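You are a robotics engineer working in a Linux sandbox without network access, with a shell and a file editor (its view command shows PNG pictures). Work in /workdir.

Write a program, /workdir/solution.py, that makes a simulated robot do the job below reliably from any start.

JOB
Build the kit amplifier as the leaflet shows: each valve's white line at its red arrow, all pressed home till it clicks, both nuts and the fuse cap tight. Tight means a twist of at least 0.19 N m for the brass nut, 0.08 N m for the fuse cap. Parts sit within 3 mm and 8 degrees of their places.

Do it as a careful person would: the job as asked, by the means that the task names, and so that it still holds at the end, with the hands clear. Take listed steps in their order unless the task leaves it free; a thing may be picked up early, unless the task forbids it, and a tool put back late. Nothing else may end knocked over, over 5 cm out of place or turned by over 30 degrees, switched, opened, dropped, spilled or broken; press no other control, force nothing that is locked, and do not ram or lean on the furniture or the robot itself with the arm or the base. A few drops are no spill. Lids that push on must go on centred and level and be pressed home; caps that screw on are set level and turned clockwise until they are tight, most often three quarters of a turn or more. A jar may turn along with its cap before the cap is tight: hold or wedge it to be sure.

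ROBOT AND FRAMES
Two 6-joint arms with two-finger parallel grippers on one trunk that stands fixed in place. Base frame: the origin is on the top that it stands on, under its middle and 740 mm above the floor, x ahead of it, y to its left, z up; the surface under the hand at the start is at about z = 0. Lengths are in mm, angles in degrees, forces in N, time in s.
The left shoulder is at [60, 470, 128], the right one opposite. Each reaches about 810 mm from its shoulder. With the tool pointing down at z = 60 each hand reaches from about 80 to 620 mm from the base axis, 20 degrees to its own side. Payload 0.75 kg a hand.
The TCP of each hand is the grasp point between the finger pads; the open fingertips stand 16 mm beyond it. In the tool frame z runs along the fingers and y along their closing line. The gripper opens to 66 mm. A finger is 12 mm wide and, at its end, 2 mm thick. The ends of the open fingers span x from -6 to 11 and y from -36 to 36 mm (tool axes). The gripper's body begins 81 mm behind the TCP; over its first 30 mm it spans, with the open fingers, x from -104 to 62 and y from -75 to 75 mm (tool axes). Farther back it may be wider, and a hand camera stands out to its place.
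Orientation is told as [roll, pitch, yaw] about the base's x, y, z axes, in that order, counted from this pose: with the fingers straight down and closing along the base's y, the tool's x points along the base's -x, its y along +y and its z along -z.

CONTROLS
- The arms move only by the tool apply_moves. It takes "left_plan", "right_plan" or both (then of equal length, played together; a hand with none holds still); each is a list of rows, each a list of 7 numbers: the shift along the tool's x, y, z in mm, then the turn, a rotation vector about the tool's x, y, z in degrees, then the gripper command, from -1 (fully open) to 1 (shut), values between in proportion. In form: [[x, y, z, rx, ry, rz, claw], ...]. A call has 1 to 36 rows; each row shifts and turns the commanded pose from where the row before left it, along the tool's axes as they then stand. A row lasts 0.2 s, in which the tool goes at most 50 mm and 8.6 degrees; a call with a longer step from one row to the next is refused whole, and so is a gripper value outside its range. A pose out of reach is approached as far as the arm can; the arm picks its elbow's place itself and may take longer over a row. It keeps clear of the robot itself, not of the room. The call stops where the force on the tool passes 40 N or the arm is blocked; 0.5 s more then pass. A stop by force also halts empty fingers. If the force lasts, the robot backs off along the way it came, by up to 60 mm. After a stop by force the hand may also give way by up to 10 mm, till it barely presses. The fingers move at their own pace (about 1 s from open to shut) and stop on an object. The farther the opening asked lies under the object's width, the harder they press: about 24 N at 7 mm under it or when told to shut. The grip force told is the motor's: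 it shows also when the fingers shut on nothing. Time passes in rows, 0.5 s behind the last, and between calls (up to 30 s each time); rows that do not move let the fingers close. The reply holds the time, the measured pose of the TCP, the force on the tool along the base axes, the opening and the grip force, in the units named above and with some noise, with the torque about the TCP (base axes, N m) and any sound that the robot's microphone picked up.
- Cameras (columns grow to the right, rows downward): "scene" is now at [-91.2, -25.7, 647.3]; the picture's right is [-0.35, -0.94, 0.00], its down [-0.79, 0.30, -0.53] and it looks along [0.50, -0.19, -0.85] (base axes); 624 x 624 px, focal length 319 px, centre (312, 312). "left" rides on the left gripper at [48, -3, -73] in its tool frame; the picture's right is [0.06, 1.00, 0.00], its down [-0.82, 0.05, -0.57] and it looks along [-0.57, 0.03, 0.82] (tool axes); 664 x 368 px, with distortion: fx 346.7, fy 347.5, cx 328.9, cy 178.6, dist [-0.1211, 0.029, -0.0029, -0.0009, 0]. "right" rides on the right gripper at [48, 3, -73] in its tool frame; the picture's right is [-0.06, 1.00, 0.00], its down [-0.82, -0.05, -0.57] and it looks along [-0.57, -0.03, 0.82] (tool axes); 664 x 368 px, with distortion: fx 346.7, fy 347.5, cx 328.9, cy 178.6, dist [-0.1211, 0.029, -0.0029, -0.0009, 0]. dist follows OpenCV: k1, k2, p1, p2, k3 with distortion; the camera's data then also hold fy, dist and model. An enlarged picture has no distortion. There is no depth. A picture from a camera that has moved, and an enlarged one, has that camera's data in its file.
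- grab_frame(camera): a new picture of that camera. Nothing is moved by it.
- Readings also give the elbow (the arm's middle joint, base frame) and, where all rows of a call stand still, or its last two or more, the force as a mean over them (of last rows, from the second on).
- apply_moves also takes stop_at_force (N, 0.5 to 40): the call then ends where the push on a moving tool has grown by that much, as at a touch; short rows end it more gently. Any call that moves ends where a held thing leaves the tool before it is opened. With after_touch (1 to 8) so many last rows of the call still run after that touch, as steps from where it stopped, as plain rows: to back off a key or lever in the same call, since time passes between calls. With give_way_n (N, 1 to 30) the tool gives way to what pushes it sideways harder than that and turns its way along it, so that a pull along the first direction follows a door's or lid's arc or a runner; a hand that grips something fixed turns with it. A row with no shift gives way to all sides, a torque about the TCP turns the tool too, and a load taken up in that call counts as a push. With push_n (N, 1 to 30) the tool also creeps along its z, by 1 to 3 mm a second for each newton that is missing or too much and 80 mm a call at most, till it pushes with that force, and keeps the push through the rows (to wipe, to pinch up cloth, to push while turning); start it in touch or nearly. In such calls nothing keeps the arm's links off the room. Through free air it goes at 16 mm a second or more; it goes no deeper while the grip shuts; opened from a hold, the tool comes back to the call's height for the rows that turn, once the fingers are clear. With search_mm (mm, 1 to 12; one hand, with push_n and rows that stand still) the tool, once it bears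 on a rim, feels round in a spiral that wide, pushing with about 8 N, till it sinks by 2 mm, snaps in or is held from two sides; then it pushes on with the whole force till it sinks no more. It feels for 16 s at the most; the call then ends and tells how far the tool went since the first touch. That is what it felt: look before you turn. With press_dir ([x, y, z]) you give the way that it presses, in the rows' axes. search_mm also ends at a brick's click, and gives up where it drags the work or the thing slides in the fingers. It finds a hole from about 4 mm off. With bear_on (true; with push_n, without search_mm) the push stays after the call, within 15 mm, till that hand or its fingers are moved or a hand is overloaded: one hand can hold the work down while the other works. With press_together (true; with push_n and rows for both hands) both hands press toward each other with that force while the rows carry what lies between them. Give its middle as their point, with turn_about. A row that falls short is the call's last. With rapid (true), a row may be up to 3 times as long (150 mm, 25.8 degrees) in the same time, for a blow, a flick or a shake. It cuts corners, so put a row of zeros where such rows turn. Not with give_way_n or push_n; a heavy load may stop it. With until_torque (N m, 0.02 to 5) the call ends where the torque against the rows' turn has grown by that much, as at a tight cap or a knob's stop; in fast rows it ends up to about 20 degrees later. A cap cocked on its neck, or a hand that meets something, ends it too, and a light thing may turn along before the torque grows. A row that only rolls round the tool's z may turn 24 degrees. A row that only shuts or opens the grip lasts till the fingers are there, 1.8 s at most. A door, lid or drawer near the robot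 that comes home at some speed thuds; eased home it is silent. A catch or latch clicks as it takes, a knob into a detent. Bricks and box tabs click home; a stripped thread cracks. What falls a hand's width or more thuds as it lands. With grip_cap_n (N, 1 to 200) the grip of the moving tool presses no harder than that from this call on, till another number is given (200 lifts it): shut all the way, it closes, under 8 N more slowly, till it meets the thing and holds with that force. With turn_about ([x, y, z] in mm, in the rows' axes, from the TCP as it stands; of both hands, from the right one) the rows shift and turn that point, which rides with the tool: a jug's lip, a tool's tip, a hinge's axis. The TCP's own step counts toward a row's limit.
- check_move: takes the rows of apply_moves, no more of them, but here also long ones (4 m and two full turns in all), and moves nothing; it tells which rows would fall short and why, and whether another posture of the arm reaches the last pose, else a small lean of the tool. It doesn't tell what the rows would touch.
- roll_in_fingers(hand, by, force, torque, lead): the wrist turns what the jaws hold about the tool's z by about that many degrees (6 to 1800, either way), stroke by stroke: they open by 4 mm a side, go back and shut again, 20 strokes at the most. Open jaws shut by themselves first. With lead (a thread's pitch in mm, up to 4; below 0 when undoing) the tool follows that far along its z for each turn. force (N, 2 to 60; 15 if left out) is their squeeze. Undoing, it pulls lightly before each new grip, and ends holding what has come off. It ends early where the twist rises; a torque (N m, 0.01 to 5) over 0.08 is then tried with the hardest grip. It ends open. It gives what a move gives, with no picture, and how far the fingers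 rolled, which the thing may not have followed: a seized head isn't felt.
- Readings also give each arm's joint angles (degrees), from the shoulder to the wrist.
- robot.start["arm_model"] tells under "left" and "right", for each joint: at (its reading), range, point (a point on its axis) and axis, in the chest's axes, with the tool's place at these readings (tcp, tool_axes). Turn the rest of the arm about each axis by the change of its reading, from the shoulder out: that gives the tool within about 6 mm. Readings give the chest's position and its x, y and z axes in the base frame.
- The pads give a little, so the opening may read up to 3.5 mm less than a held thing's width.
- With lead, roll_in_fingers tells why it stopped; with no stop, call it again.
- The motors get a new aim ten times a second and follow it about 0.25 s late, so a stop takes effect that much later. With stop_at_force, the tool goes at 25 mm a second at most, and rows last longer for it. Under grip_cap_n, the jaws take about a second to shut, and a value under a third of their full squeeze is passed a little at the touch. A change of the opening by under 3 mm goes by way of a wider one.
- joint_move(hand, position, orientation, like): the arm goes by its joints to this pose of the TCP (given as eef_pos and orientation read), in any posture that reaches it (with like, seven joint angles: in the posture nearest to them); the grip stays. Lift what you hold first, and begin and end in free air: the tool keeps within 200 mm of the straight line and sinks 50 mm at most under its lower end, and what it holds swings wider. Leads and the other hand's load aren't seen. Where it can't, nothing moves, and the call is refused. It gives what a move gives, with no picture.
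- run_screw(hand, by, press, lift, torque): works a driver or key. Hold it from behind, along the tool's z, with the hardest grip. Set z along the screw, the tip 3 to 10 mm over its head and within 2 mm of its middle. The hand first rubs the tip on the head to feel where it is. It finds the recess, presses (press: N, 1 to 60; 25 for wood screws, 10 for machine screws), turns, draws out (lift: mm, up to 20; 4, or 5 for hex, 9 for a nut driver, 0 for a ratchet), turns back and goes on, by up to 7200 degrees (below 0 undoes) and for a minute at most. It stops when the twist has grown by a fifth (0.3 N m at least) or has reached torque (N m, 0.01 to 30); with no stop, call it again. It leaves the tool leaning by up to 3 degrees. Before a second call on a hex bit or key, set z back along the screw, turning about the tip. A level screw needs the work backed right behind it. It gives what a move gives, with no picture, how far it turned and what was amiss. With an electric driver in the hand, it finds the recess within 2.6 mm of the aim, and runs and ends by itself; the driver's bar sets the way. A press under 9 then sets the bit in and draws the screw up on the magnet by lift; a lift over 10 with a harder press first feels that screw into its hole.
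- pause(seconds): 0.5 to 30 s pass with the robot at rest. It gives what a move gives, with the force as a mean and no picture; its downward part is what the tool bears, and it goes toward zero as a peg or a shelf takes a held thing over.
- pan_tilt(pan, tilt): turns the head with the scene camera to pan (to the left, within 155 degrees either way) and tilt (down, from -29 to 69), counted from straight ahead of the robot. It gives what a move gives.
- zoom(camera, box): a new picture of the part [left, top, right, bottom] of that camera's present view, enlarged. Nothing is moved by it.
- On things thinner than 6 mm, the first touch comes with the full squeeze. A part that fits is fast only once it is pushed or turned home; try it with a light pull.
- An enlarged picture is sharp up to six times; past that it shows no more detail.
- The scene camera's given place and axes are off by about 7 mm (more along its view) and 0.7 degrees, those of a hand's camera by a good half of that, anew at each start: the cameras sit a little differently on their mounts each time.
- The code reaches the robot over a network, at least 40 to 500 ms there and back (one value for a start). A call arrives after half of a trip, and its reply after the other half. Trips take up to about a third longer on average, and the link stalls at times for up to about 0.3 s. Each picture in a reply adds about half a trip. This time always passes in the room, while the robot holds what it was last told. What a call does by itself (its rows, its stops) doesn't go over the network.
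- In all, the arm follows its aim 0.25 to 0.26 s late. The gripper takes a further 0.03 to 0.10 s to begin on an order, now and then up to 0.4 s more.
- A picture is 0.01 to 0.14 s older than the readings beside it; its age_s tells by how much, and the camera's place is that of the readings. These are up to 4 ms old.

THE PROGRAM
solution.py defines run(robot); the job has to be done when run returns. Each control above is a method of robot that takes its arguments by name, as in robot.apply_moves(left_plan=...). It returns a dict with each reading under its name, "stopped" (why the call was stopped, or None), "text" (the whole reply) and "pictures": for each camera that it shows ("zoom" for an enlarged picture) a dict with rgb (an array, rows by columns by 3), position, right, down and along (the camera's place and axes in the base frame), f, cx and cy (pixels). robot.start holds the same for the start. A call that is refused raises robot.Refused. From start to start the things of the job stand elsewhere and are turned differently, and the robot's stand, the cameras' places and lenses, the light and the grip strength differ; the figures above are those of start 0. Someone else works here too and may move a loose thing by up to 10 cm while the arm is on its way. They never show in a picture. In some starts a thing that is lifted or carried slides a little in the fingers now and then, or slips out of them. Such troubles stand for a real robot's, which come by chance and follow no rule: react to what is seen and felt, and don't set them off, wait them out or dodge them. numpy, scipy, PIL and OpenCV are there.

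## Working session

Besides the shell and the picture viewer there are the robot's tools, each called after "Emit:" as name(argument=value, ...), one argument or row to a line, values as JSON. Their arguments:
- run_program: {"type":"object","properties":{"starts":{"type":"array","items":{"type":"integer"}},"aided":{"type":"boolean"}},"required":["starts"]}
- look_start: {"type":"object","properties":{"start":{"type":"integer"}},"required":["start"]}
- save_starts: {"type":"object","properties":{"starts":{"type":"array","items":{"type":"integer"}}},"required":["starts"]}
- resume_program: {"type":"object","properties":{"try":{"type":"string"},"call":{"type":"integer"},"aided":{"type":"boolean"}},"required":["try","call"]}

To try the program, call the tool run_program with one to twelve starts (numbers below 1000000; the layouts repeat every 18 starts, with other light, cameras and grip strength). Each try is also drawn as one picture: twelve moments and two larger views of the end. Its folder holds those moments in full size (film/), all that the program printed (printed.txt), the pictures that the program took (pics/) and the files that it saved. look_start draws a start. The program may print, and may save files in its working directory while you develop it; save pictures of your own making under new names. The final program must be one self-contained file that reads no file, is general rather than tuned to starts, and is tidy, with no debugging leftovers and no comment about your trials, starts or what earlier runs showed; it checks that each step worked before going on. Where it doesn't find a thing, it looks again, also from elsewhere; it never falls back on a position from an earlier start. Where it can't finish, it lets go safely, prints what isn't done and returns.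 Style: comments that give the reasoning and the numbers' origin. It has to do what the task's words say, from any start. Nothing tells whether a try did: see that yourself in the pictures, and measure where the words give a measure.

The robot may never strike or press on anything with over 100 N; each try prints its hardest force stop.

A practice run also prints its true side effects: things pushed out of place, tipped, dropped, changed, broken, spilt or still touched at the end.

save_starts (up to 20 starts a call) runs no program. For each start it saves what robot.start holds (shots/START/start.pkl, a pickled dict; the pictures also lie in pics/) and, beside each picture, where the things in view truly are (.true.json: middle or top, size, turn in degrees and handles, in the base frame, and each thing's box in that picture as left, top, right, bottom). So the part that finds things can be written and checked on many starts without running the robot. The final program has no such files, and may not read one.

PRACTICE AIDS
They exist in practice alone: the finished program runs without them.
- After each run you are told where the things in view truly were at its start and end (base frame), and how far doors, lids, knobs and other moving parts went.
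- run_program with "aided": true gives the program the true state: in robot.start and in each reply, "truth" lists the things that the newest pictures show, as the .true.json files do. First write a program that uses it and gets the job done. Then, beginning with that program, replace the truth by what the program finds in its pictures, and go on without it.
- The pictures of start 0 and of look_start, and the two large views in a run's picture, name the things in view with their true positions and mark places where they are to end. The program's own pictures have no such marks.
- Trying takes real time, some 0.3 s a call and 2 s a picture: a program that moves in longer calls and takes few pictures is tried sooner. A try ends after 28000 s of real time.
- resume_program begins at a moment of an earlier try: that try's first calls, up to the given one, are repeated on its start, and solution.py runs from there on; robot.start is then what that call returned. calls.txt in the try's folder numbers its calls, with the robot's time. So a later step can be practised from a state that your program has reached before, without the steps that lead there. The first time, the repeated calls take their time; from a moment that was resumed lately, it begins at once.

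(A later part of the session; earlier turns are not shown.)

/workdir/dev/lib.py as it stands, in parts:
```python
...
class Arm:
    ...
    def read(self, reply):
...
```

```bash
cd /workdir; wc -l src/*; ls runs | tail -15; cat dev/only.py; cat build.py
```

```text
   139 src/10_geometry.py
   232 src/20_edges.py
    87 src/30_chassis.py
   137 src/35_parts.py
    58 src/37_furniture.py
   332 src/38_finding.py
   409 src/40_arm.py
    83 src/50_room.py
   321 src/60_bench.py
   289 src/70_plan.py
   403 src/75_handling.py
   166 src/80_job.py
  2656 total
020_start47
020_start48
021_start11
022_start49
022_start50
022_start52
022_start53
022_start54
022_start56
022_start57
022_start59
022_start62
022_start64
022_start65
022_start66
ONLY={49:[4,5],50:[4,7,8],52:[6],53:[2],54:[4],56:[3,10],59:[4,6],62:[2,9],64:[4,5],65:[7,8],66:[6,7,8],57:[4]}
import sys,glob
src=''.join(open(f).read() for f in sorted(glob.glob('/workdir/src/*.py')))
extra=''.join('\n\n'+open(f).read() for f in sys.argv[1:])
open('/workdir/solution.py','w').write(src+extra)
open('/workdir/dev/lib.py','w').write(src)
compile(src+extra,'solution.py','exec')
```

```bash
cd /workdir; cat tmp/p1.py; cat dev/hooks.py; python3 -c "import pyflakes; print('pyflakes ok')"; nproc; free -g
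```

```text
import sys; sys.path[:0]=['dev','tmp']
from data import *
np.set_printoptions(precision=0)
F=pickle.load(open('tmp/furn.pkl','rb'))
class R: start=pickle.load(open('shots/0/start.pkl','rb'))
Arm.permits=lambda a,*p: True
def mkbench(n):
    S,v,ov=views_of(n); b=Bench(R); b.calibration.free_chassis(S['chassis']); b.mosaic=v; b.overview=ov; b.racks=list(zip(RACKS,F[n]['R'])); b.leaflets=F[n]['L']
    b.loose=[Part(KINDS[k_],p,s) for k_,p,s in pickle.load(open('tmp/parts%d.pkl'%n,'rb'))]
    if n==29: [p for p in b.loose if p.kind is FUSE_CAP][0].pose=shift(135,-575)
    b.wall=min([table_end(ov)+4]+[p.centre[1]-75 for p in b.loose]); b.adopt=lambda *a: None; L=list(b.loose); b.map_parts(); b.loose=L
    for a in b.arms: a.q=a.solve(b.home(a)); a.width=66
    return b
def goto(b,a,T):
    pts=[BODY_POINTS,finger_points(a.width)]+([put(a.hold,a.load.kind.points)] if a.load else [])
    try: a.q=route(a,T,b.obstacles(a.load),np.vstack(pts),b.wall)[-1]
    except Trouble as e: a.q=a.solve(T) if a.solve(T) is not None else a.q; return '!'+str(e)
    return ''
tl=lambda T: round(angle(T[:3,2],-EZ))
if __name__=='__main__':
  rng=np.random.default_rng(0)
  for n in map(int,sys.argv[1:]):
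    b=mkbench(n); t0=time.time(); out=[]; relays=0
    for kind,places in [(s.kind,s.places) for s in steps()]:
        while places:
            pl=Planner(b,kind); parts=[p for p in b.loose if p.kind is kind]
            part,place,way=pl.choose(parts,places); places.remove(place); txt=''; tot=way[0]
            for hop in range(5):
                if np.isinf(way[0]): txt+=' STUCK'; break
                _,a,G,op,_=way; T=part.pose@G
                for o in b.arms:
                    if o is not a and length(o.pose[:3,3]-b.home(o)[:3,3])>60: txt+=goto(b,o,b.home(o))
                a.width=op; txt+=goto(b,a,backed(T,standoff(kind,G)))+' %s^%d/%d'%(a.name[0],tl(T),(op-girth(kind,G))/2)
                if kind in KEYED and not part.marked: y=turn(2,rng.uniform(0,360)); part.pose=part.pose@y; G=inverse(y)@G; part.marked=True
                a.load,a.hold,a.width=part,inverse(G),girth(kind,G); a.q=a.reach(lifted(T,25)); pl=Planner(b,kind); way=pl.best(part,place,[a])
                if np.isinf(way[0]): txt+=' STUCK2'; a.load=None; break
                spot=way[4]
                if spot is None:
                    c=pl.at_place(a,place,(SPINS@G)[None],part)[0][0]; k=0 if kind in KEYED else c.argmin(); T=b.chassis@place.seat@SPINS[k]@G
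                    txt+=goto(b,a,lifted(T,place.rims[0]+10))+' in %d c%.1f'%(tl(T),c[k]); a.load=None; a.q=a.reach(backed(T,standoff(kind,G))); break
                T=spot@G; txt+=goto(b,a,lifted(T,15))+' v%d@%d,%d'%(tl(T),*spot[:2,3]); part.pose=spot; part.laid_out=not part.upright; a.load=None; a.q=a.reach(backed(T,standoff(kind,G))); relays+=1
                way=Planner(b,kind).best(part,place,b.arms)
            b.loose.remove(part); part.seat=place.seat; b.mounted.append(part)
            if tot>7 or '!' in txt or 'STUCK' in txt or hop>1: out.append('%s %.0f:%s'%(kind.name,tot,txt))
    print(n,'%.0fs'%(time.time()-t0),'relays',relays,' | '.join(out),flush=True)
import pickle, time, traceback, sys, os, inspect
np.set_printoptions(precision=1, suppress=True, linewidth=220)
START=int(os.getcwd().split('start')[-1]) if 'start' in os.path.basename(os.getcwd()) else -1
LOG=open('log.txt','w')
def log(*a): print('%6.1f'%SPY.t,'#%d'%SPY.n,*a,file=LOG,flush=True)
TN={TRANSFORMER:'output transformer',CAPACITOR:'plug-in capacitor'}
class Spy:
    """dev only: logs every call"""
    def __init__(s, robot):
        s._r=robot; s.start=robot.start; s.Refused=robot.Refused; s.log=[]; s.n=0; s.truth=robot.start.get('truth') or []; s.t=0; s.pics=[]; s.bench=None
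    def __getattr__(s, name):
        def call(**kw):
            try: r=getattr(s._r,name)(**kw)
            except s.Refused as e: log('REFUSED',name,str(e)[:200]); raise
            s.n+=1; s.t=r.get('t',s.t)
            if r.get('pictures'): s.truth=r.get('truth') or []
            s.log.append(dict(n=s.n,name=name,kw=kw,by=[f.f_code.co_name for f in frames()][:7],r={k:v for k,v in r.items() if k not in('pictures','truth','text')}))
            extra=[l.split('; the commanded')[0] for l in r['text'].split('\n') if not l.startswith(('t:','left_','right_','chest','head pan','left joints','right joints','taken')) and 'it has an f' not in l and l.strip()]
            extra=[l for l in extra if not l.startswith('stops so far')]
            if extra and name not in('grab_frame','zoom') and 'every row' not in extra[0]: log('      [%s]'%name,' | '.join(extra))
            return r
        return call
def frames():
    f=sys._getframe(2)
    while f: yield f; f=f.f_back
def true_of(kind,near):
    c=[t for t in SPY.truth if t['name']==TN.get(kind,kind.name)]
    t=min(c,key=lambda t:length(np.array(t['centre'])-near),default=None)
    return t if t and length(np.array(t['centre'])-near)<120 else None
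def world():
    """true frame -> my frame, by the chassis"""
    c=[t for t in SPY.truth if 'chassis' in t['name']]
    if c: SPY.W=SPY.bench.chassis@inverse(shift(*c[0]['centre'][:2])@turn(2,c[0]['yaw']))
    return getattr(SPY,'W',np.eye(4))
def vs_truth(kind,pose):
    W=world(); c=put(pose,kind.middle); t=true_of(kind,put(inverse(W),c))
    if not t: return 'no truth'
    return 'true-mine %s yaw %.0f tilt %s z %s'%(put(W,t['centre'])-c,wrap(t['yaw']+heading(W[:,0])-heading(pose[:,0])),t.get('tilt'),t.get('foot_top_z'))
def hook(cls,name,before=None,after=None):
    f=getattr(cls,name)
    def g(self,*a,**k):
        x=before(self,*a,**k) if before else None
        r=f(self,*a,**k)
        if after: after(self,r,x,*a,**k)
        return r
    g.__code__=g.__code__.replace(co_name='_'); setattr(cls,name,g)
def keep_view(b,v,x,pic,cam):
    by=[f.f_code.co_name for f in frames() if f.f_code.co_name not in('_','look','close_look')]
    SPY.pics.append(dict(n=SPY.n,t=SPY.t,p={**{k:q for k,q in pic.items() if k!='rgb'},'png':cv2.imencode('.webp',pic['rgb'],[cv2.IMWRITE_WEBP_QUALITY,95])[1]},cam=cam,pose=v.pose,tag=by[0],by=by[:4],chassis=b.chassis,tool={a.name:(a.pose,a.width) for a in b.arms},truth=SPY.truth,
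        parts=[(KINDS.index(p.kind),p.pose,p in b.mounted) for p in b.parts()]))
hook(Bench,'view',after=keep_view)
def looked(h,r,x,part,pose,spread,reach,camera=None):
    v,seen=r; p=SPY.pics[-1]; p.update(kind=KINDS.index(part.kind),guess=pose,spread=spread,seen=seen.pose,score=seen.score)
    d=untwist(inverse(h.arm.pose)@seen.pose@shift(*part.kind.middle))[:3]-untwist(inverse(h.arm.pose)@pose@shift(*part.kind.middle))[:3]
    log('   look',p['tag'],'%.2f'%seen.score,'moved(tool)',d,'turn %.1f'%angle(pose[:3,2],seen.pose[:3,2]),'w',h.arm.width,vs_truth(part.kind,seen.pose))
hook(Handler,'close_look',after=looked)
hook(Bench,'fit_chassis',before=lambda b,*a,**k:b.chassis,after=lambda b,f,x,v,*a,**k:log('   chassis',v.camera,'sup %.2f hits %d'%(f.support,f.hits),untwist(inverse(x)@f.pose),'' if f.sound else 'UNSOUND',a,k.get('learn','')))
hook(Handler,'pick',before=lambda h,p,g,o:log('PICK',p.kind.name,h.arm.name,'at',p.centre,'lean %.0f'%lean(p.pose),'tilt %.0f'%angle(g[:3,2],-EZ),'open',o,'score %.2f'%p.score))
hook(Handler,'set_down',before=lambda h,p:(log('SET DOWN',p[:3,3]),h.arm.load)[1],after=lambda h,r,p,pose:h.close_look(p,p.pose,ENLARGED*np.array([6,6,.5,.2,.2,.1]),8) if EXTRA else None)
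def mounted(h,r,p,place):
    h.bench.parts(); log('   mounted',vs_truth(p.kind,p.pose),'likeness %.2f'%likeness([LASTVIEW[0]],p.kind,p.pose,h.bench.solids(p)))
LASTVIEW=[None]; hook(Bench,'look',after=lambda b,v,x,*a,**k:LASTVIEW.__setitem__(0,v))
hook(Handler,'mount',before=lambda h,pl:(log('MOUNT',pl.kind.name,pl.seat[:2,3]),h.arm.load)[1],after=mounted)
SEAT=[None]
def state(a,tag):
    r=a.reply; n=a.name
    log('    ',tag,untwist(inverse(SEAT[0])@a.pose@a.hold) if a.load and SEAT[0] is not None else '','F',r.get(n+'_mean force',r[n+'_wrist_force']),r[n+'_moment'],'w',a.width,'' if a.synced else 'unsynced')
hook(Handler,'insert',before=lambda h,s,pl:SEAT.__setitem__(0,s),after=lambda h,r,x,s,pl:(log('   inserted',r,h.arm.sounds,'tool lean %.0f'%angle(h.arm.pose[:3,2],-EZ)),SEAT.__setitem__(0,None)))
DIP=[None]
def settled(a,r,x,goal,within,point=(0,0,0),way=EZ):
    m=put(a.pose,point)-put(goal,point); DIP[0]=m-way*m[2]/way[2]
hook(Arm,'settle',after=settled)
hook(Arm,'dip',before=lambda a,*x,**k:SPY.n,after=lambda a,r,n,*x,**k:state(a,'dip(%d) %.1f miss %s'%(SPY.n-n,r,DIP[0][:2])))
hook(Handler,'lower',after=lambda h,r,x,p,ht,st:state(h.arm,'lower %.0f'%ht))
hook(Arm,'press',after=lambda a,r,x,f,*aa,**k:state(a,'press %d %s'%(f,k or '')))
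hook(Handler,'find_line',after=lambda h,r,x:log('   line',h.arm.load.marked))
_agreed=agreed_line
def agreed_line(c):
    r=_agreed(c); log('     contrast max %.0f at %d ->'%(np.nanmax(c[-1]),np.nanargmax(c[-1])) if np.isfinite(c[-1]).any() else 'nan',r); return r
hook(Handler,'press_home',before=lambda h,p,g:log('PRESS HOME',p.kind.name,h.arm.name),after=lambda h,r,x,p,g:log('   pressed %.1f'%r,h.arm.sounds))
WINDS=[]
hook(Arm,'wind',after=lambda a,r,x,c:WINDS.append(r))
def stroked(h,r,x,p,g,span,tq):
    log('    stroke from %d gone %d aim %.2f'%(p.turned,r[0],tq),'w %.1f->%.1f'%(x[1],h.arm.width),'g',h.arm.reply[h.arm.name+'_gripper_force'],'drift',(h.arm.pose@inverse(g)-x[0])[:3,3],' '.join('%d'%round(100*w) for w in WINDS)); WINDS.clear()
hook(Handler,'stroke',before=lambda h,p,g,*a:(h.arm.pose@inverse(g),h.arm.width),after=stroked)
hook(Arm,'permits',after=lambda a,r,x,*p:None if r and len(p)==2 else log('    permits',r,'r %.0f z %.0f lean %.0f'%(length((p[-2][:3,3]-a.shoulder)[:2]),p[-2][2,3],angle(p[-2][:3,2],-EZ))))
hook(Handler,'tighten',before=lambda h,p,g,s,o:log('TIGHTEN',p.kind.name,h.arm.name,'span',s,'open',o,'tilt %.0f'%angle(g[:3,2],-EZ)),after=lambda h,r,x,p,*a:(h.bench.parts(),h.bench.look(h.arm.name),log('   tightened',vs_truth(p.kind,p.pose))) if EXTRA else None)
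hook(Bench,'survey',before=lambda b:log('SURVEY'),after=lambda b,r,x:log('   missing',[k.name for k in b.missing()],'racks',len(b.racks),'leaflets',len(b.leaflets),'fallen',[p.kind.name for p in b.loose if not p.upright],'min score %.2f'%min([p.score for p in b.loose]+[1])))
hook(Bench,'search',before=lambda b,k:log('SEARCH',k.name))
hook(Job,'recover',before=lambda j,s:log('RECOVER'))
def snapshot():
    b=SPY.bench
    if b is None or b.mosaic is None: return
    st=dict(x=b.calibration.x,anchor=b.calibration.anchor,wall=b.wall,racks=[(RACKS.index(r),p) for r,p in b.racks],leaflets=b.leaflets,
        parts=[(KINDS.index(p.kind),p.pose,p in b.mounted,p.marked) for p in b.parts()],arms=[(a.q,a.width,a.hold,b.parts().index(a.load) if a.load in b.parts() else None) for a in b.arms])
    pickle.dump(st,open('state%d.pkl'%SPY.n,'wb'))
def _tr(self,*a):
    snapshot()
    log('TROUBLE',*a,[f.f_code.co_name for f in frames() if f.f_code.co_name!='_'][:5])
Trouble.__init__=_tr
hook(Bench,'__init__',after=lambda b,r,x,robot:setattr(SPY,'bench',b))
EXTRA=False; ONLY={}
_steps=steps
def steps():
    return [s for i,s in enumerate(_steps()) if i in ONLY.get(START,range(99))]
_run=run
def run(robot):
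    global SPY
    SPY=Spy(robot); T=time.time(); C=time.process_time()
    try: _run(SPY)
    except Exception: traceback.print_exc(file=sys.stdout); traceback.print_exc(file=LOG)
    try:
        b=SPY.bench; b.look('scene',put(b.chassis,rectangle(-150,150,-95,95,80,30)[:,:3]),30)
        for p in b.mounted: log('END',p.kind.name,vs_truth(p.kind,b.chassis@p.seat))
    except Exception: traceback.print_exc(file=LOG)
    pickle.dump(SPY.log,open('calls.pkl','wb')); pickle.dump(SPY.pics,open('pics.pkl','wb')); import resource; print('real %.0f cpu %.0f sim %.0f calls %d began %s rss %d'%(time.time()-T,time.process_time()-C,SPY.t,SPY.n,time.strftime('%H:%M',time.gmtime(T)),resource.getrusage(resource.RUSAGE_SELF).ru_maxrss//1024))
2
               total        used        free      shared  buff/cache   available
Mem:               3           0           3           0           0           3
Swap:              0           0           0Traceback (most recent call last):
  File "<string>", line 1, in <module>
    import pyflakes; print('pyflakes ok')
    ^^^^^^^^^^^^^^^
ModuleNotFoundError: No module named 'pyflakes'
```

```bash
cd /workdir; cat > tmp/lint.py <<'E'
import ast,builtins,symtable,sys,re
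src=open('/workdir/dev/lib.py').read()
t=symtable.symtable(src,'x','exec'); top={s.get_name() for s in t.get_symbols() if s.is_assigned() or s.is_imported() or s.is_namespace()}
used=set()
def walk(t):
    for s in t.get_symbols():
        if s.is_referenced() and s.is_global():
            used.add(s.get_name())
            if s.get_name() not in top and not hasattr(builtins,s.get_name()): print('undefined',s.get_name(),t.get_name())
        if t.get_type()=='function' and s.is_local() and not s.is_referenced() and not s.get_name().startswith(('_','.')) and s.get_name()!='self':
            if not any(s.get_name() in [x.get_name() for x in c.get_symbols()] for c in t.get_children()): print('unused local',s.get_name(),t.get_name())
    for c in t.get_children(): walk(c)
walk(t)
print('unused globals',sorted(top-used))
tree=ast.parse(src); attrs={n.attr for n in ast.walk(tree) if isinstance(n,ast.Attribute) and isinstance(n.ctx,ast.Load)}
for c in ast.walk(tree):
    if isinstance(c,ast.ClassDef):
        for f in c.body:
            if isinstance(f,ast.FunctionDef) and f.name not in attrs and not f.name.startswith('__'): print('unused method',c.name,f.name)
print('long lines',[i+1 for i,l in enumerate(src.split('\n')) if len(l)>130])
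E
python3 build.py; python3 tmp/lint.py; (timeout 500 python3 tmp/p1.py 18 23 28 > tmp/o1.txt 2>&1 &) ; timeout 500 python3 tmp/p1.py 30 29 20; sleep 5; cat tmp/o1.txt
```

```text
unused local outline __init__
unused local across chassis_outline
unused local spacing rectangle
unused local eye outline
unused local eye painted
unused local eye outline
unused local eye painted
unused local sight rested
unused local view in_the_way
unused local middle in_the_way
unused local spread regripped
unused local solids regripped
unused local views shaken
unused local solids shaken
unused local about shaken
unused local standing find_parts
unused local fallen find_parts
unused local pose pointer_turn
unused local x0 genexpr
unused local x1 genexpr
unused local y0 genexpr
unused local y1 genexpr
unused local z genexpr
unused local down nudge_down
unused local but parts
unused local y survey
unused local have missing
unused local free stroke
unused local place best
unused local direct best
unused local places choose
unused local vacant choose
unused local near stroke
unused local foot steps
unused local rims steps
unused globals ['EY', 'run']
long lines []
30 46s relays 7 rectifier valve 8: r^29/9 v60@15,-245 r^0/9 in 0 c0.0 | power valve 9: r^37/8 v60@15,-185 r^0/8 in 0 c0.0
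29 45s relays 5 small valve 11: r^32/3 v60@45,-185 r^0/9 in 0 c0.0
20 48s relays 5 rectifier valve 9: r^8/8 v3@360,-540 r^46/8 v45@15,-215 r^12/9 in 12 c1.1 | small valve 9: r^31/9 v60@75,-155 r^12/9 in 12 c0.9
18 31s relays 4 
23 34s relays 4 power valve 15: r^36/3 v60@45,-185 r^0/8 in 0 c0.0
28 40s relays 4 
```

```bash
cd /workdir; cat src/75_handling.py
```

```text
# ---------------------------------------------------------------------------------------------
# Taking, showing, plugging in and screwing down
# ---------------------------------------------------------------------------------------------

# The samples of an enlarged picture share the shape's own errors, so a spread has to be ten
# times tighter to keep its weight against them.
ENLARGED = 0.1
LATCHED = CAPACITOR, RECTIFIER, SMALL_VALVE, SHIELD, POWER_VALVE, JEWEL, KNOB
# Where a hole is tried for, along the tool's x and y. It takes a part from about 1.4 mm off, and
# a part's foot is least well known along x, the way it can swing between the pads.
ASIDES = (0, 0), (1.6, 0), (-1.6, 0), (0, 1.5), (0, -1.5), (3.6, 0), (-3.6, 0)
# The degrees that a part turns till it bears, its thread's pitch, and what counts as tight in N m.
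THREADS = {NUT: (2160, 1.0, 0.19), FUSE_CAP: (720, 1.5, 0.08)}


class Handler:
    """What one arm does with parts."""

    def __init__(self, bench, arm):
        self.bench, self.arm = bench, arm

    @property
    def held(self):
        return self.arm.pose @ self.arm.hold

    def tool_for(self, pose):
        return pose @ inverse(self.arm.hold)

    def close_look(self, part, pose, spread, reach, camera=None):
        """An enlarged picture of a part that should be within reach mm of a pose, and its fit."""
        view = self.bench.look(camera or self.arm.name, put(pose, part.kind.points), reach + 4)
        return view, recognised(view, part.kind, pose, spread, self.bench.solids(part), reach)

    @staticmethod
    def follow_pointer(view, seen):
        """Turns a knob's pose to its pointer; returns whether that showed."""
        degrees = pointer_turn(view, seen.pose) if seen.kind is KNOB else None
        if degrees is not None:
            seen.pose = seen.pose @ turn(2, degrees)
        return degrees is not None

    # Taking

    def locate(self, part):
        """Looks at a loose part from close by; returns whether it lies much as was thought."""
        bench, kind = self.bench, part.kind
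        spread = (6, 6, 0.5, 0.2, 0.2, 0.1) if part.upright else (4, 4, 4, 4, 4, 0.1)
        view, seen = self.close_look(part, part.pose, ENLARGED * np.array(spread), 12)
        if not part.upright:
            seen.pose = rested(kind, seen.pose, view.eye, bench.supports())
        if not part.upright and seen.score < 0.52:
            # From afar a fallen part may have been taken for lying otherwise.
            zone = np.repeat(part.centre[:2], 2) + (-50, 50, -50, 50)
            others = find_parts([bench.look(self.arm.name)], {kind: 1}, zone, bench.supports(),
                                bench.racks, bench.parts(part), bench.level(part.centre))
            seen = max([seen, *others], key=lambda other: other.score)
        if seen.score < (0.5 if kind in (FUSE_CAP, KNOB, NUT, JEWEL) and part.upright else 0.36):
            bench.loose.remove(part)
            zone = np.repeat(part.centre[:2], 2) + (-120, 120, -120, 120)
            if not bench.adopt([bench.look(self.arm.name)], {kind: 1}, zone):
                bench.lookalikes.append(part)
            raise Trouble(f"the {kind.name} is not where it was seen")
        part.marked |= self.follow_pointer(view, seen)
        change = untwist(inverse(part.pose) @ seen.pose)
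        part.pose = seen.pose
        return length(change[:3]) < 7 and length(change[3:]) < 10

    def pick(self, part, grasp, opening):
        """Takes a part up. Returns False, hands empty, if its grasp has to be chosen anew."""
        bench, arm, kind = self.bench, self.arm, part.kind
        bench.take_turn(arm)
        arm.set_opening(opening)
        bench.travel(arm, backed(part.pose @ grasp, standoff(kind, grasp)))
        if not self.locate(part):
            return False
        tool = part.pose @ grasp
        if not arm.permits(tool, lift_off(arm, tool)):
            return False
        arm.line(backed(tool, standoff(kind, grasp) - 7), 8)
        arm.settle(backed(tool, standoff(kind, grasp) - 7), 1.3)
        arm.line(tool, 6)
        arm.settle(tool, 1.0)
        arm.jaws(0)
        # The pads centre the part between them; along and across them it stays where it was.
        miss = untwist(inverse(tool) @ arm.pose)
        arm.load, arm.hold = part, shift(-miss[0], 0, -miss[2]) @ inverse(grasp)
        self.feel_hold()
        pops = list(arm.pops)
        arm.line(lift_off(arm, arm.pose), 6)
        # A part that is taken out of a socket pops, as it should.
        arm.pops = pops
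        self.feel_hold()
        if not part.upright:
            self.check_hold()
        return True

    def holds(self):
        """The pads give by up to 3.5 mm; a part that is caught askew reads wider."""
        arm = self.arm
        return -5 < arm.width - girth(arm.load.kind, inverse(arm.hold)) < 6 and arm.width > 2

    def feel_hold(self):
        if not self.holds():
            raise Trouble(f"the fingers do not hold the {self.arm.load.kind.name}")

    def hold_spread(self, loose):
        """The covariance of a held part's pose. Between the soft pads it can slide along x and z
        and tip about x and y."""
        about = inverse(self.arm.hold) @ shift(z=8)
        _, slopes = derivative(lambda x: untwist(about @ twist(x) @ inverse(about)), np.zeros(6))
        spread = ENLARGED * (np.array([2, 0.8, 1.5, 3, 4, 0.3]) + np.repeat([loose, 0], 3))
        return slopes @ np.diag(spread ** 2) @ slopes.T

    def check_hold(self):
        """Sees how the part lies in the fingers: it may have slid, or swung about the pads. Things
        behind it can look alike, so the farther off a fit lies, the better it has to be. The fuse
        hardly shows."""
        self.feel_hold()
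        arm, part, spread = self.arm, self.arm.load, self.hold_spread(0)
        if part.kind is FUSE and part.upright:
            return
        view, shifted = self.close_look(part, self.held, spread, 7)
        solids, pads = self.bench.solids(part), arm.pose @ shift(z=10)
        unmoved = sighting([view], part.kind, self.held, spread, solids)
        seen, _ = max([(unmoved, 0), (shifted, 0.03 * length(shifted.centre - unmoved.centre)),
                       *regripped(view, part.kind, self.held, pads, spread, solids)],
                      key=lambda fit: fit[0].score - fit[1])
        if seen.score < 0.44:
            view = self.bench.look(arm.name)
            swung = max((recognised(view, part.kind, pads @ turn(1, swing) @ inverse(pads) @ self.held,
                                    spread, solids, 5) for swing in range(-78, 79, 12)),
                        key=lambda part: part.score)
            seen = swung if swung.score > max(seen.score + 0.08, 0.45) else seen
        if seen.score > 0.35:
            part.marked |= self.follow_pointer(view, seen)
            arm.hold = inverse(arm.pose) @ seen.pose

    def find_line(self):
        """Turns a valve before the scene camera till two views agree on its white line.

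        A gleam on the base looks like the line, but doesn't turn with the valve.
        """
        bench, arm, part = self.bench, self.arm, self.arm.load
        poses = shift(260, np.sign(arm.shoulder[1]) * 230, 190) @ SPINS
        facings = np.array([heading(put(inverse(pose), bench.overview.eye)) for pose in poses])
        costs = bench.strain(arm, self.tool_for(poses))
        costs += abs(joints(arm.shoulder, self.tool_for(poses))[:, 5] - arm.q[5]) / 100
        contrasts, guess, part.marked = np.zeros((0, 360)), 270 if part.marked else None, False
        trusted = False
        while np.isfinite(costs).any() and angle(arm.hold[:3, 2], -EZ) < 65:
            if guess is None:
                unseen = np.isnan(contrasts).all(0)
                wanted = -(unseen & (abs(wrap(DEGREES - facings[:, None])) < 45)).sum(1) / 10
            else:
                wanted = (wrap(facings - guess) / 15) ** 2
            k = np.nanargmin(costs + wanted)
            costs[abs(wrap(facings - facings[k])) < 25] = np.inf
            bench.travel(arm, self.tool_for(poses[k]))
            if not trusted:
                self.check_hold()
            self.feel_hold()
            view, seen = self.close_look(part, self.held, self.hold_spread(2), 8, "scene")
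            trusted = seen.score > 0.33 and length((seen.pose - self.held)[:3, 3]) < 5
            if seen.score > 0.25:
                contrasts = np.vstack([contrasts, line_contrast(view, part.kind, seen.pose)])
                guess, confirmed = agreed_line(contrasts)
                if confirmed:
                    arm.hold, part.marked = arm.hold @ turn(2, guess + 90), True
                    return

    # Putting down

    def lower(self, pose, height, step):
        self.arm.line(self.tool_for(lifted(pose, height)), step, touching=True)

    def dip(self, pose, below, within=0.5):
        """Lets the held part's foot down through a pose, from 4 mm above; returns its height."""
        return self.arm.dip(self.tool_for(pose), self.arm.hold[:3, 3], 4, below, within)

    def let_go(self, opening):
        """Opens before anything else moves: the latches give way to a light pull."""
        arm = self.arm
        distance = standoff(arm.load.kind, inverse(arm.hold))
        arm.jaws(opening)
        arm.load = None
        arm.line(backed(arm.pose, distance), 9)

    def set_down(self, pose):
        bench, arm, part = self.bench, self.arm, self.arm.load
        bench.travel(arm, self.tool_for(lifted(pose, 15)))
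        self.check_hold()
        opening = Planner(bench, part.kind).table(arm, pose, inverse(arm.hold)[None, None], 15, part)[1]
        # The arm is soft: aiming 3 mm too low rests the part with a few newtons.
        self.dip(pose, 3, 2)
        self.feel_hold()
        part.pose = shift(*(self.held - pose)[:2, 3]) @ pose
        part.laid_out |= not part.upright
        self.let_go(max(opening[0, 0], arm.width + 8))

    # Mounting

    def sight_chassis(self):
        """The chassis as this hand sees it from where it is. The fingers and the parts hide much
        of it, so a poorer fit will do as long as it agrees with what is known."""
        bench, arm = self.bench, self.arm
        view = bench.look(arm.name)
        hiding = [arm.load.kind.solid(self.held)] if arm.load else []
        for wide in (False, True):
            fit = bench.fit_chassis(view, wide, learn=False, hiding=hiding)
            off = length(untwist(inverse(bench.chassis) @ fit.pose)[:3])
            if fit.sound and off < 12 or fit.support > 0.28 and fit.hits > 14 and off < 3:
                return fit.pose
            if fit.count < 50:
                return bench.chassis
        raise Trouble("the chassis is not where it was seen")

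    def insert(self, seat, place):
        """Lowers the held part over each rim and presses it home; returns whether it got there.

        A part that catches on a rim is tried all round the aim, with a light touch each time. The
        robot's own search comes last, as it can make a tall part swing in the fingers.
        """
        def height():
            return (self.held - seat)[2, 3]

        def heard(sound):
            return sound in arm.sounds[first:]

        def feel_in():
            reply = arm.press(8, 2, search_mm=5)
            return "two sides" in (reply["stopped"] or "") and length((self.held - seat)[:2, 3]) < 4

        def past(rim):
            return height() < rim - 2.5 or heard("snap")

        arm, kind, first = self.arm, place.kind, len(self.arm.sounds)
        for rim in place.rims:
            for aside in ASIDES if arm.synced else ():
                aim = shift(*aside[0] * arm.pose[:2, 0] + aside[1] * arm.pose[:2, 1]) @ seat
                self.dip(lifted(aim, rim), 4.5)
                if arm.synced and not past(rim):
                    arm.nudge_down(min(height() - rim, 0) + 4.5)
                if past(rim) or not arm.synced:
                    seat = aim
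                    break
                if height() > rim + 2:
                    # It bears on the rim sooner than it should, so it hangs lower in the fingers.
                    arm.hold = inverse(arm.pose) @ lifted(self.held, rim - height())
                arm.undip(3)
            else:
                if arm.synced:
                    self.dip(lifted(seat, rim), 3)
            if not past(rim) and not feel_in() and not past(rim):
                return False
        if kind is SHIELD and arm.synced and not heard("snap"):
            self.lower(seat, 1.5, 2)
        if kind is SHIELD and heard("pop") and height() < 6:
            # It has rocked its valve loose, which has to click again before the shield does.
            return True
        if arm.synced and not heard("snap"):
            self.lower(seat, -2.5, 2 if rim < 20 else 4)
        for _ in range(4):
            before = height()
            if heard("snap"):
                break
            arm.press(11 if kind in LATCHED else 6)
            if before - height() < 2:
                break
        if kind not in LATCHED:
            # A part that has slid in the fingers is home at another height: then its hole tells.
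            return -2.5 < height() < 2.5 or feel_in() and height() < 8
        if not heard("snap"):
            feel_in()
        if not heard("snap"):
            arm.press(16)
        arm.load.clicked = heard("snap")
        return arm.load.clicked

    def mount(self, place):
        bench, arm, part, kind = self.bench, self.arm, self.arm.load, place.kind
        grasps = (SPINS @ inverse(arm.hold))[None]
        costs, openings = Planner(bench, kind).at_place(arm, place, grasps, part)
        k = 0 if kind in KEYED else costs.argmin()
        clear, planned = place.rims[0] + 10, arm.hold
        bench.travel(arm, self.tool_for(lifted(bench.chassis @ place.seat @ SPINS[k], clear)))
        for _ in range(2):
            self.check_hold()
            if angle(arm.hold[:3, 2], planned[:3, 2]) > 14:
                raise Trouble(f"the {kind.name} has swung in the fingers")
            seat = self.sight_chassis() @ place.seat @ SPINS[k]
            if self.insert(seat, place):
                break
            self.lower(seat, clear, 5)
            arm.sync()
            if not self.holds():
                # It may have stayed behind because it was on its thread after all.
                break
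        else:
            raise Trouble(f"the {kind.name} does not go home")
        self.let_go(max(openings[0, k], girth(kind, inverse(arm.hold)) + 5))
        self.confirm(part, place)

    def confirm(self, part, place):
        """Counts a part that was let go as mounted if it is seen to stand at its place."""
        bench = self.bench
        part.pose = bench.chassis @ place.seat
        bench.fit_chassis(bench.look(self.arm.name), hiding=[part.solid])
        spread = ENLARGED * np.array([1.5, 1.5, 1.5, 4, 4, 0.1])
        _, seen = self.close_look(part, bench.chassis @ place.seat, spread, 4)
        if (part.kind in (CAPACITOR, *BASES) and seen.score > 0.45 and not part.reseated
                and length((seen.centre - put(bench.chassis @ place.seat, part.kind.middle))[:2]) > 1.9):
            # A latch also takes a tall part that leans, with its middle near the 3 mm allowed.
            part.pose, part.reseated = seen.pose, True
            raise Trouble(f"the {part.kind.name} stands askew")
        bench.loose.remove(part)
        if seen.score < 0.3 and not part.clicked:
            bench.lost[part.kind] = part.centre
            raise Trouble(f"the {part.kind.name} is not at its place")
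        part.place, part.seat = place, place.seat
        bench.mounted.append(part)

    def press_home(self, part, grasp):
        """Presses on a mounted part with the fingertips: on a shield's rim, else on its middle.
        Returns how far above its seat it then is."""
        bench, arm, pops = self.bench, self.arm, list(self.arm.pops)
        bench.take_turn(arm)
        bench.travel(arm, lifted(bench.chassis @ part.seat @ grasp, 18))
        tool = self.sight_chassis() @ part.seat @ grasp
        arm.set_opening(24.5 if part.kind is SHIELD else 0)
        # The least drag at the top can lever a part out of its latch: hence the shoulder alone.
        # If it pops all the same, the next push takes it in again.
        for depth in (6, 6, 8, 8, 11):
            first = len(arm.sounds)
            arm.sync()
            height = arm.dip(tool, 16 * EZ, 13, depth)
            arm.undip(16)
            sounds = [sound for sound in arm.sounds[first:] if sound in ("snap", "pop")]
            part.clicked = sounds[-1] == "snap" if sounds else part.clicked
            if part.clicked:
                arm.pops = pops
                break
        return height

    def tighten(self, part, grasp, span, opening):
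        """Screws a part down, stroke by stroke. Returns False if it isn't there to be gripped.

        The torque reads to 0.02 N m, so the aim is three times that above what counts as tight.
        """
        def tool(degrees, distance=0.0):
            return backed(pose @ turn(2, -degrees) @ grasp, distance)

        bench, arm, pose = self.bench, self.arm, self.bench.chassis @ part.seat
        (needed, pitch, tight), clear = THREADS[part.kind], standoff(part.kind, grasp)
        first, best, limit = 0.0, 0.0, max(part.turned, needed) + 360
        bench.take_turn(arm)
        arm.set_opening(opening)
        bench.travel(arm, tool(0, clear))
        # The wrist's own friction shows in its torque: that is felt in free air first.
        friction = np.mean([*map(arm.wind, arm.leading([arm.reach(tool(d, clear)) for d in range(3, 18, 3)]))])
        while True:
            # The chassis may have slid under the last stroke, and the hand may face away from it.
            seen = self.close_look(part, pose, ENLARGED * np.array([2, 2, 0.5, 0.2, 0.2, 0.1]), 5)[1]
            if seen.score > 0.4:
                pose = shift(*(seen.pose - pose)[:2, 3]) @ pose
            arm.line(tool(first), 8)
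            arm.settle(tool(first), 0.7)
            arm.jaws(0)
            if abs(arm.width - girth(part.kind, grasp)) > 5:
                return False
            gone, most = self.stroke(part, grasp, span - first, friction + tight + 0.06)
            part.turned, best = part.turned + gone, max(best, most - friction)
            part.seat = lifted(part.place.seat, -pitch * min(part.turned, needed) / 360)
            pose = lifted(pose, (bench.chassis @ part.seat - pose)[2, 3])
            arm.jaws(opening)
            arm.line(backed(arm.pose, clear), 9)
            if best > tight + 0.06 or part.turned > limit:
                break
            # The nut has eight flats: the next grip meets it just as this one did.
            last, first = first + gone, (first + gone) % 45 * (span > 80)
            arm.follow([arm.reach(tool(d, clear)) for d in np.linspace(last, first, int(gone / 22.5) + 3)])
        bench.calibration.loosen_chassis()
        if best < tight + 0.02:
            raise Trouble(f"the {part.kind.name} does not get tight")
        return True

    def stroke(self, part, grasp, span, torque):
        """Turns a gripped part clockwise, pressing lightly, till the wrist bears a torque; returns
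        the degrees gone and the most that it bore.

        On a part that is tight the pads slip and roll off it, dragging the chassis along. So the
        torque is read after each step, and the steps are short where it may be about to rise.
        """
        arm, near = self.arm, THREADS[part.kind][0] - 200 - part.turned
        about = lifted(arm.pose @ inverse(grasp), -1.5)
        degrees = [d for d in np.arange(7.5, span + 1, 7.5) if d % 45 == 0 or d > min(near, span - 7.5)]
        commands, most = arm.leading([arm.reach(about @ turn(2, -d) @ grasp) for d in degrees]), 0.0
        for gone, command in zip(degrees, commands):
            most = max(most, arm.wind(command))
            if most > torque or length((arm.pose @ inverse(grasp) - about)[:2, 3]) > 3.5:
                break
        return gone, most
```

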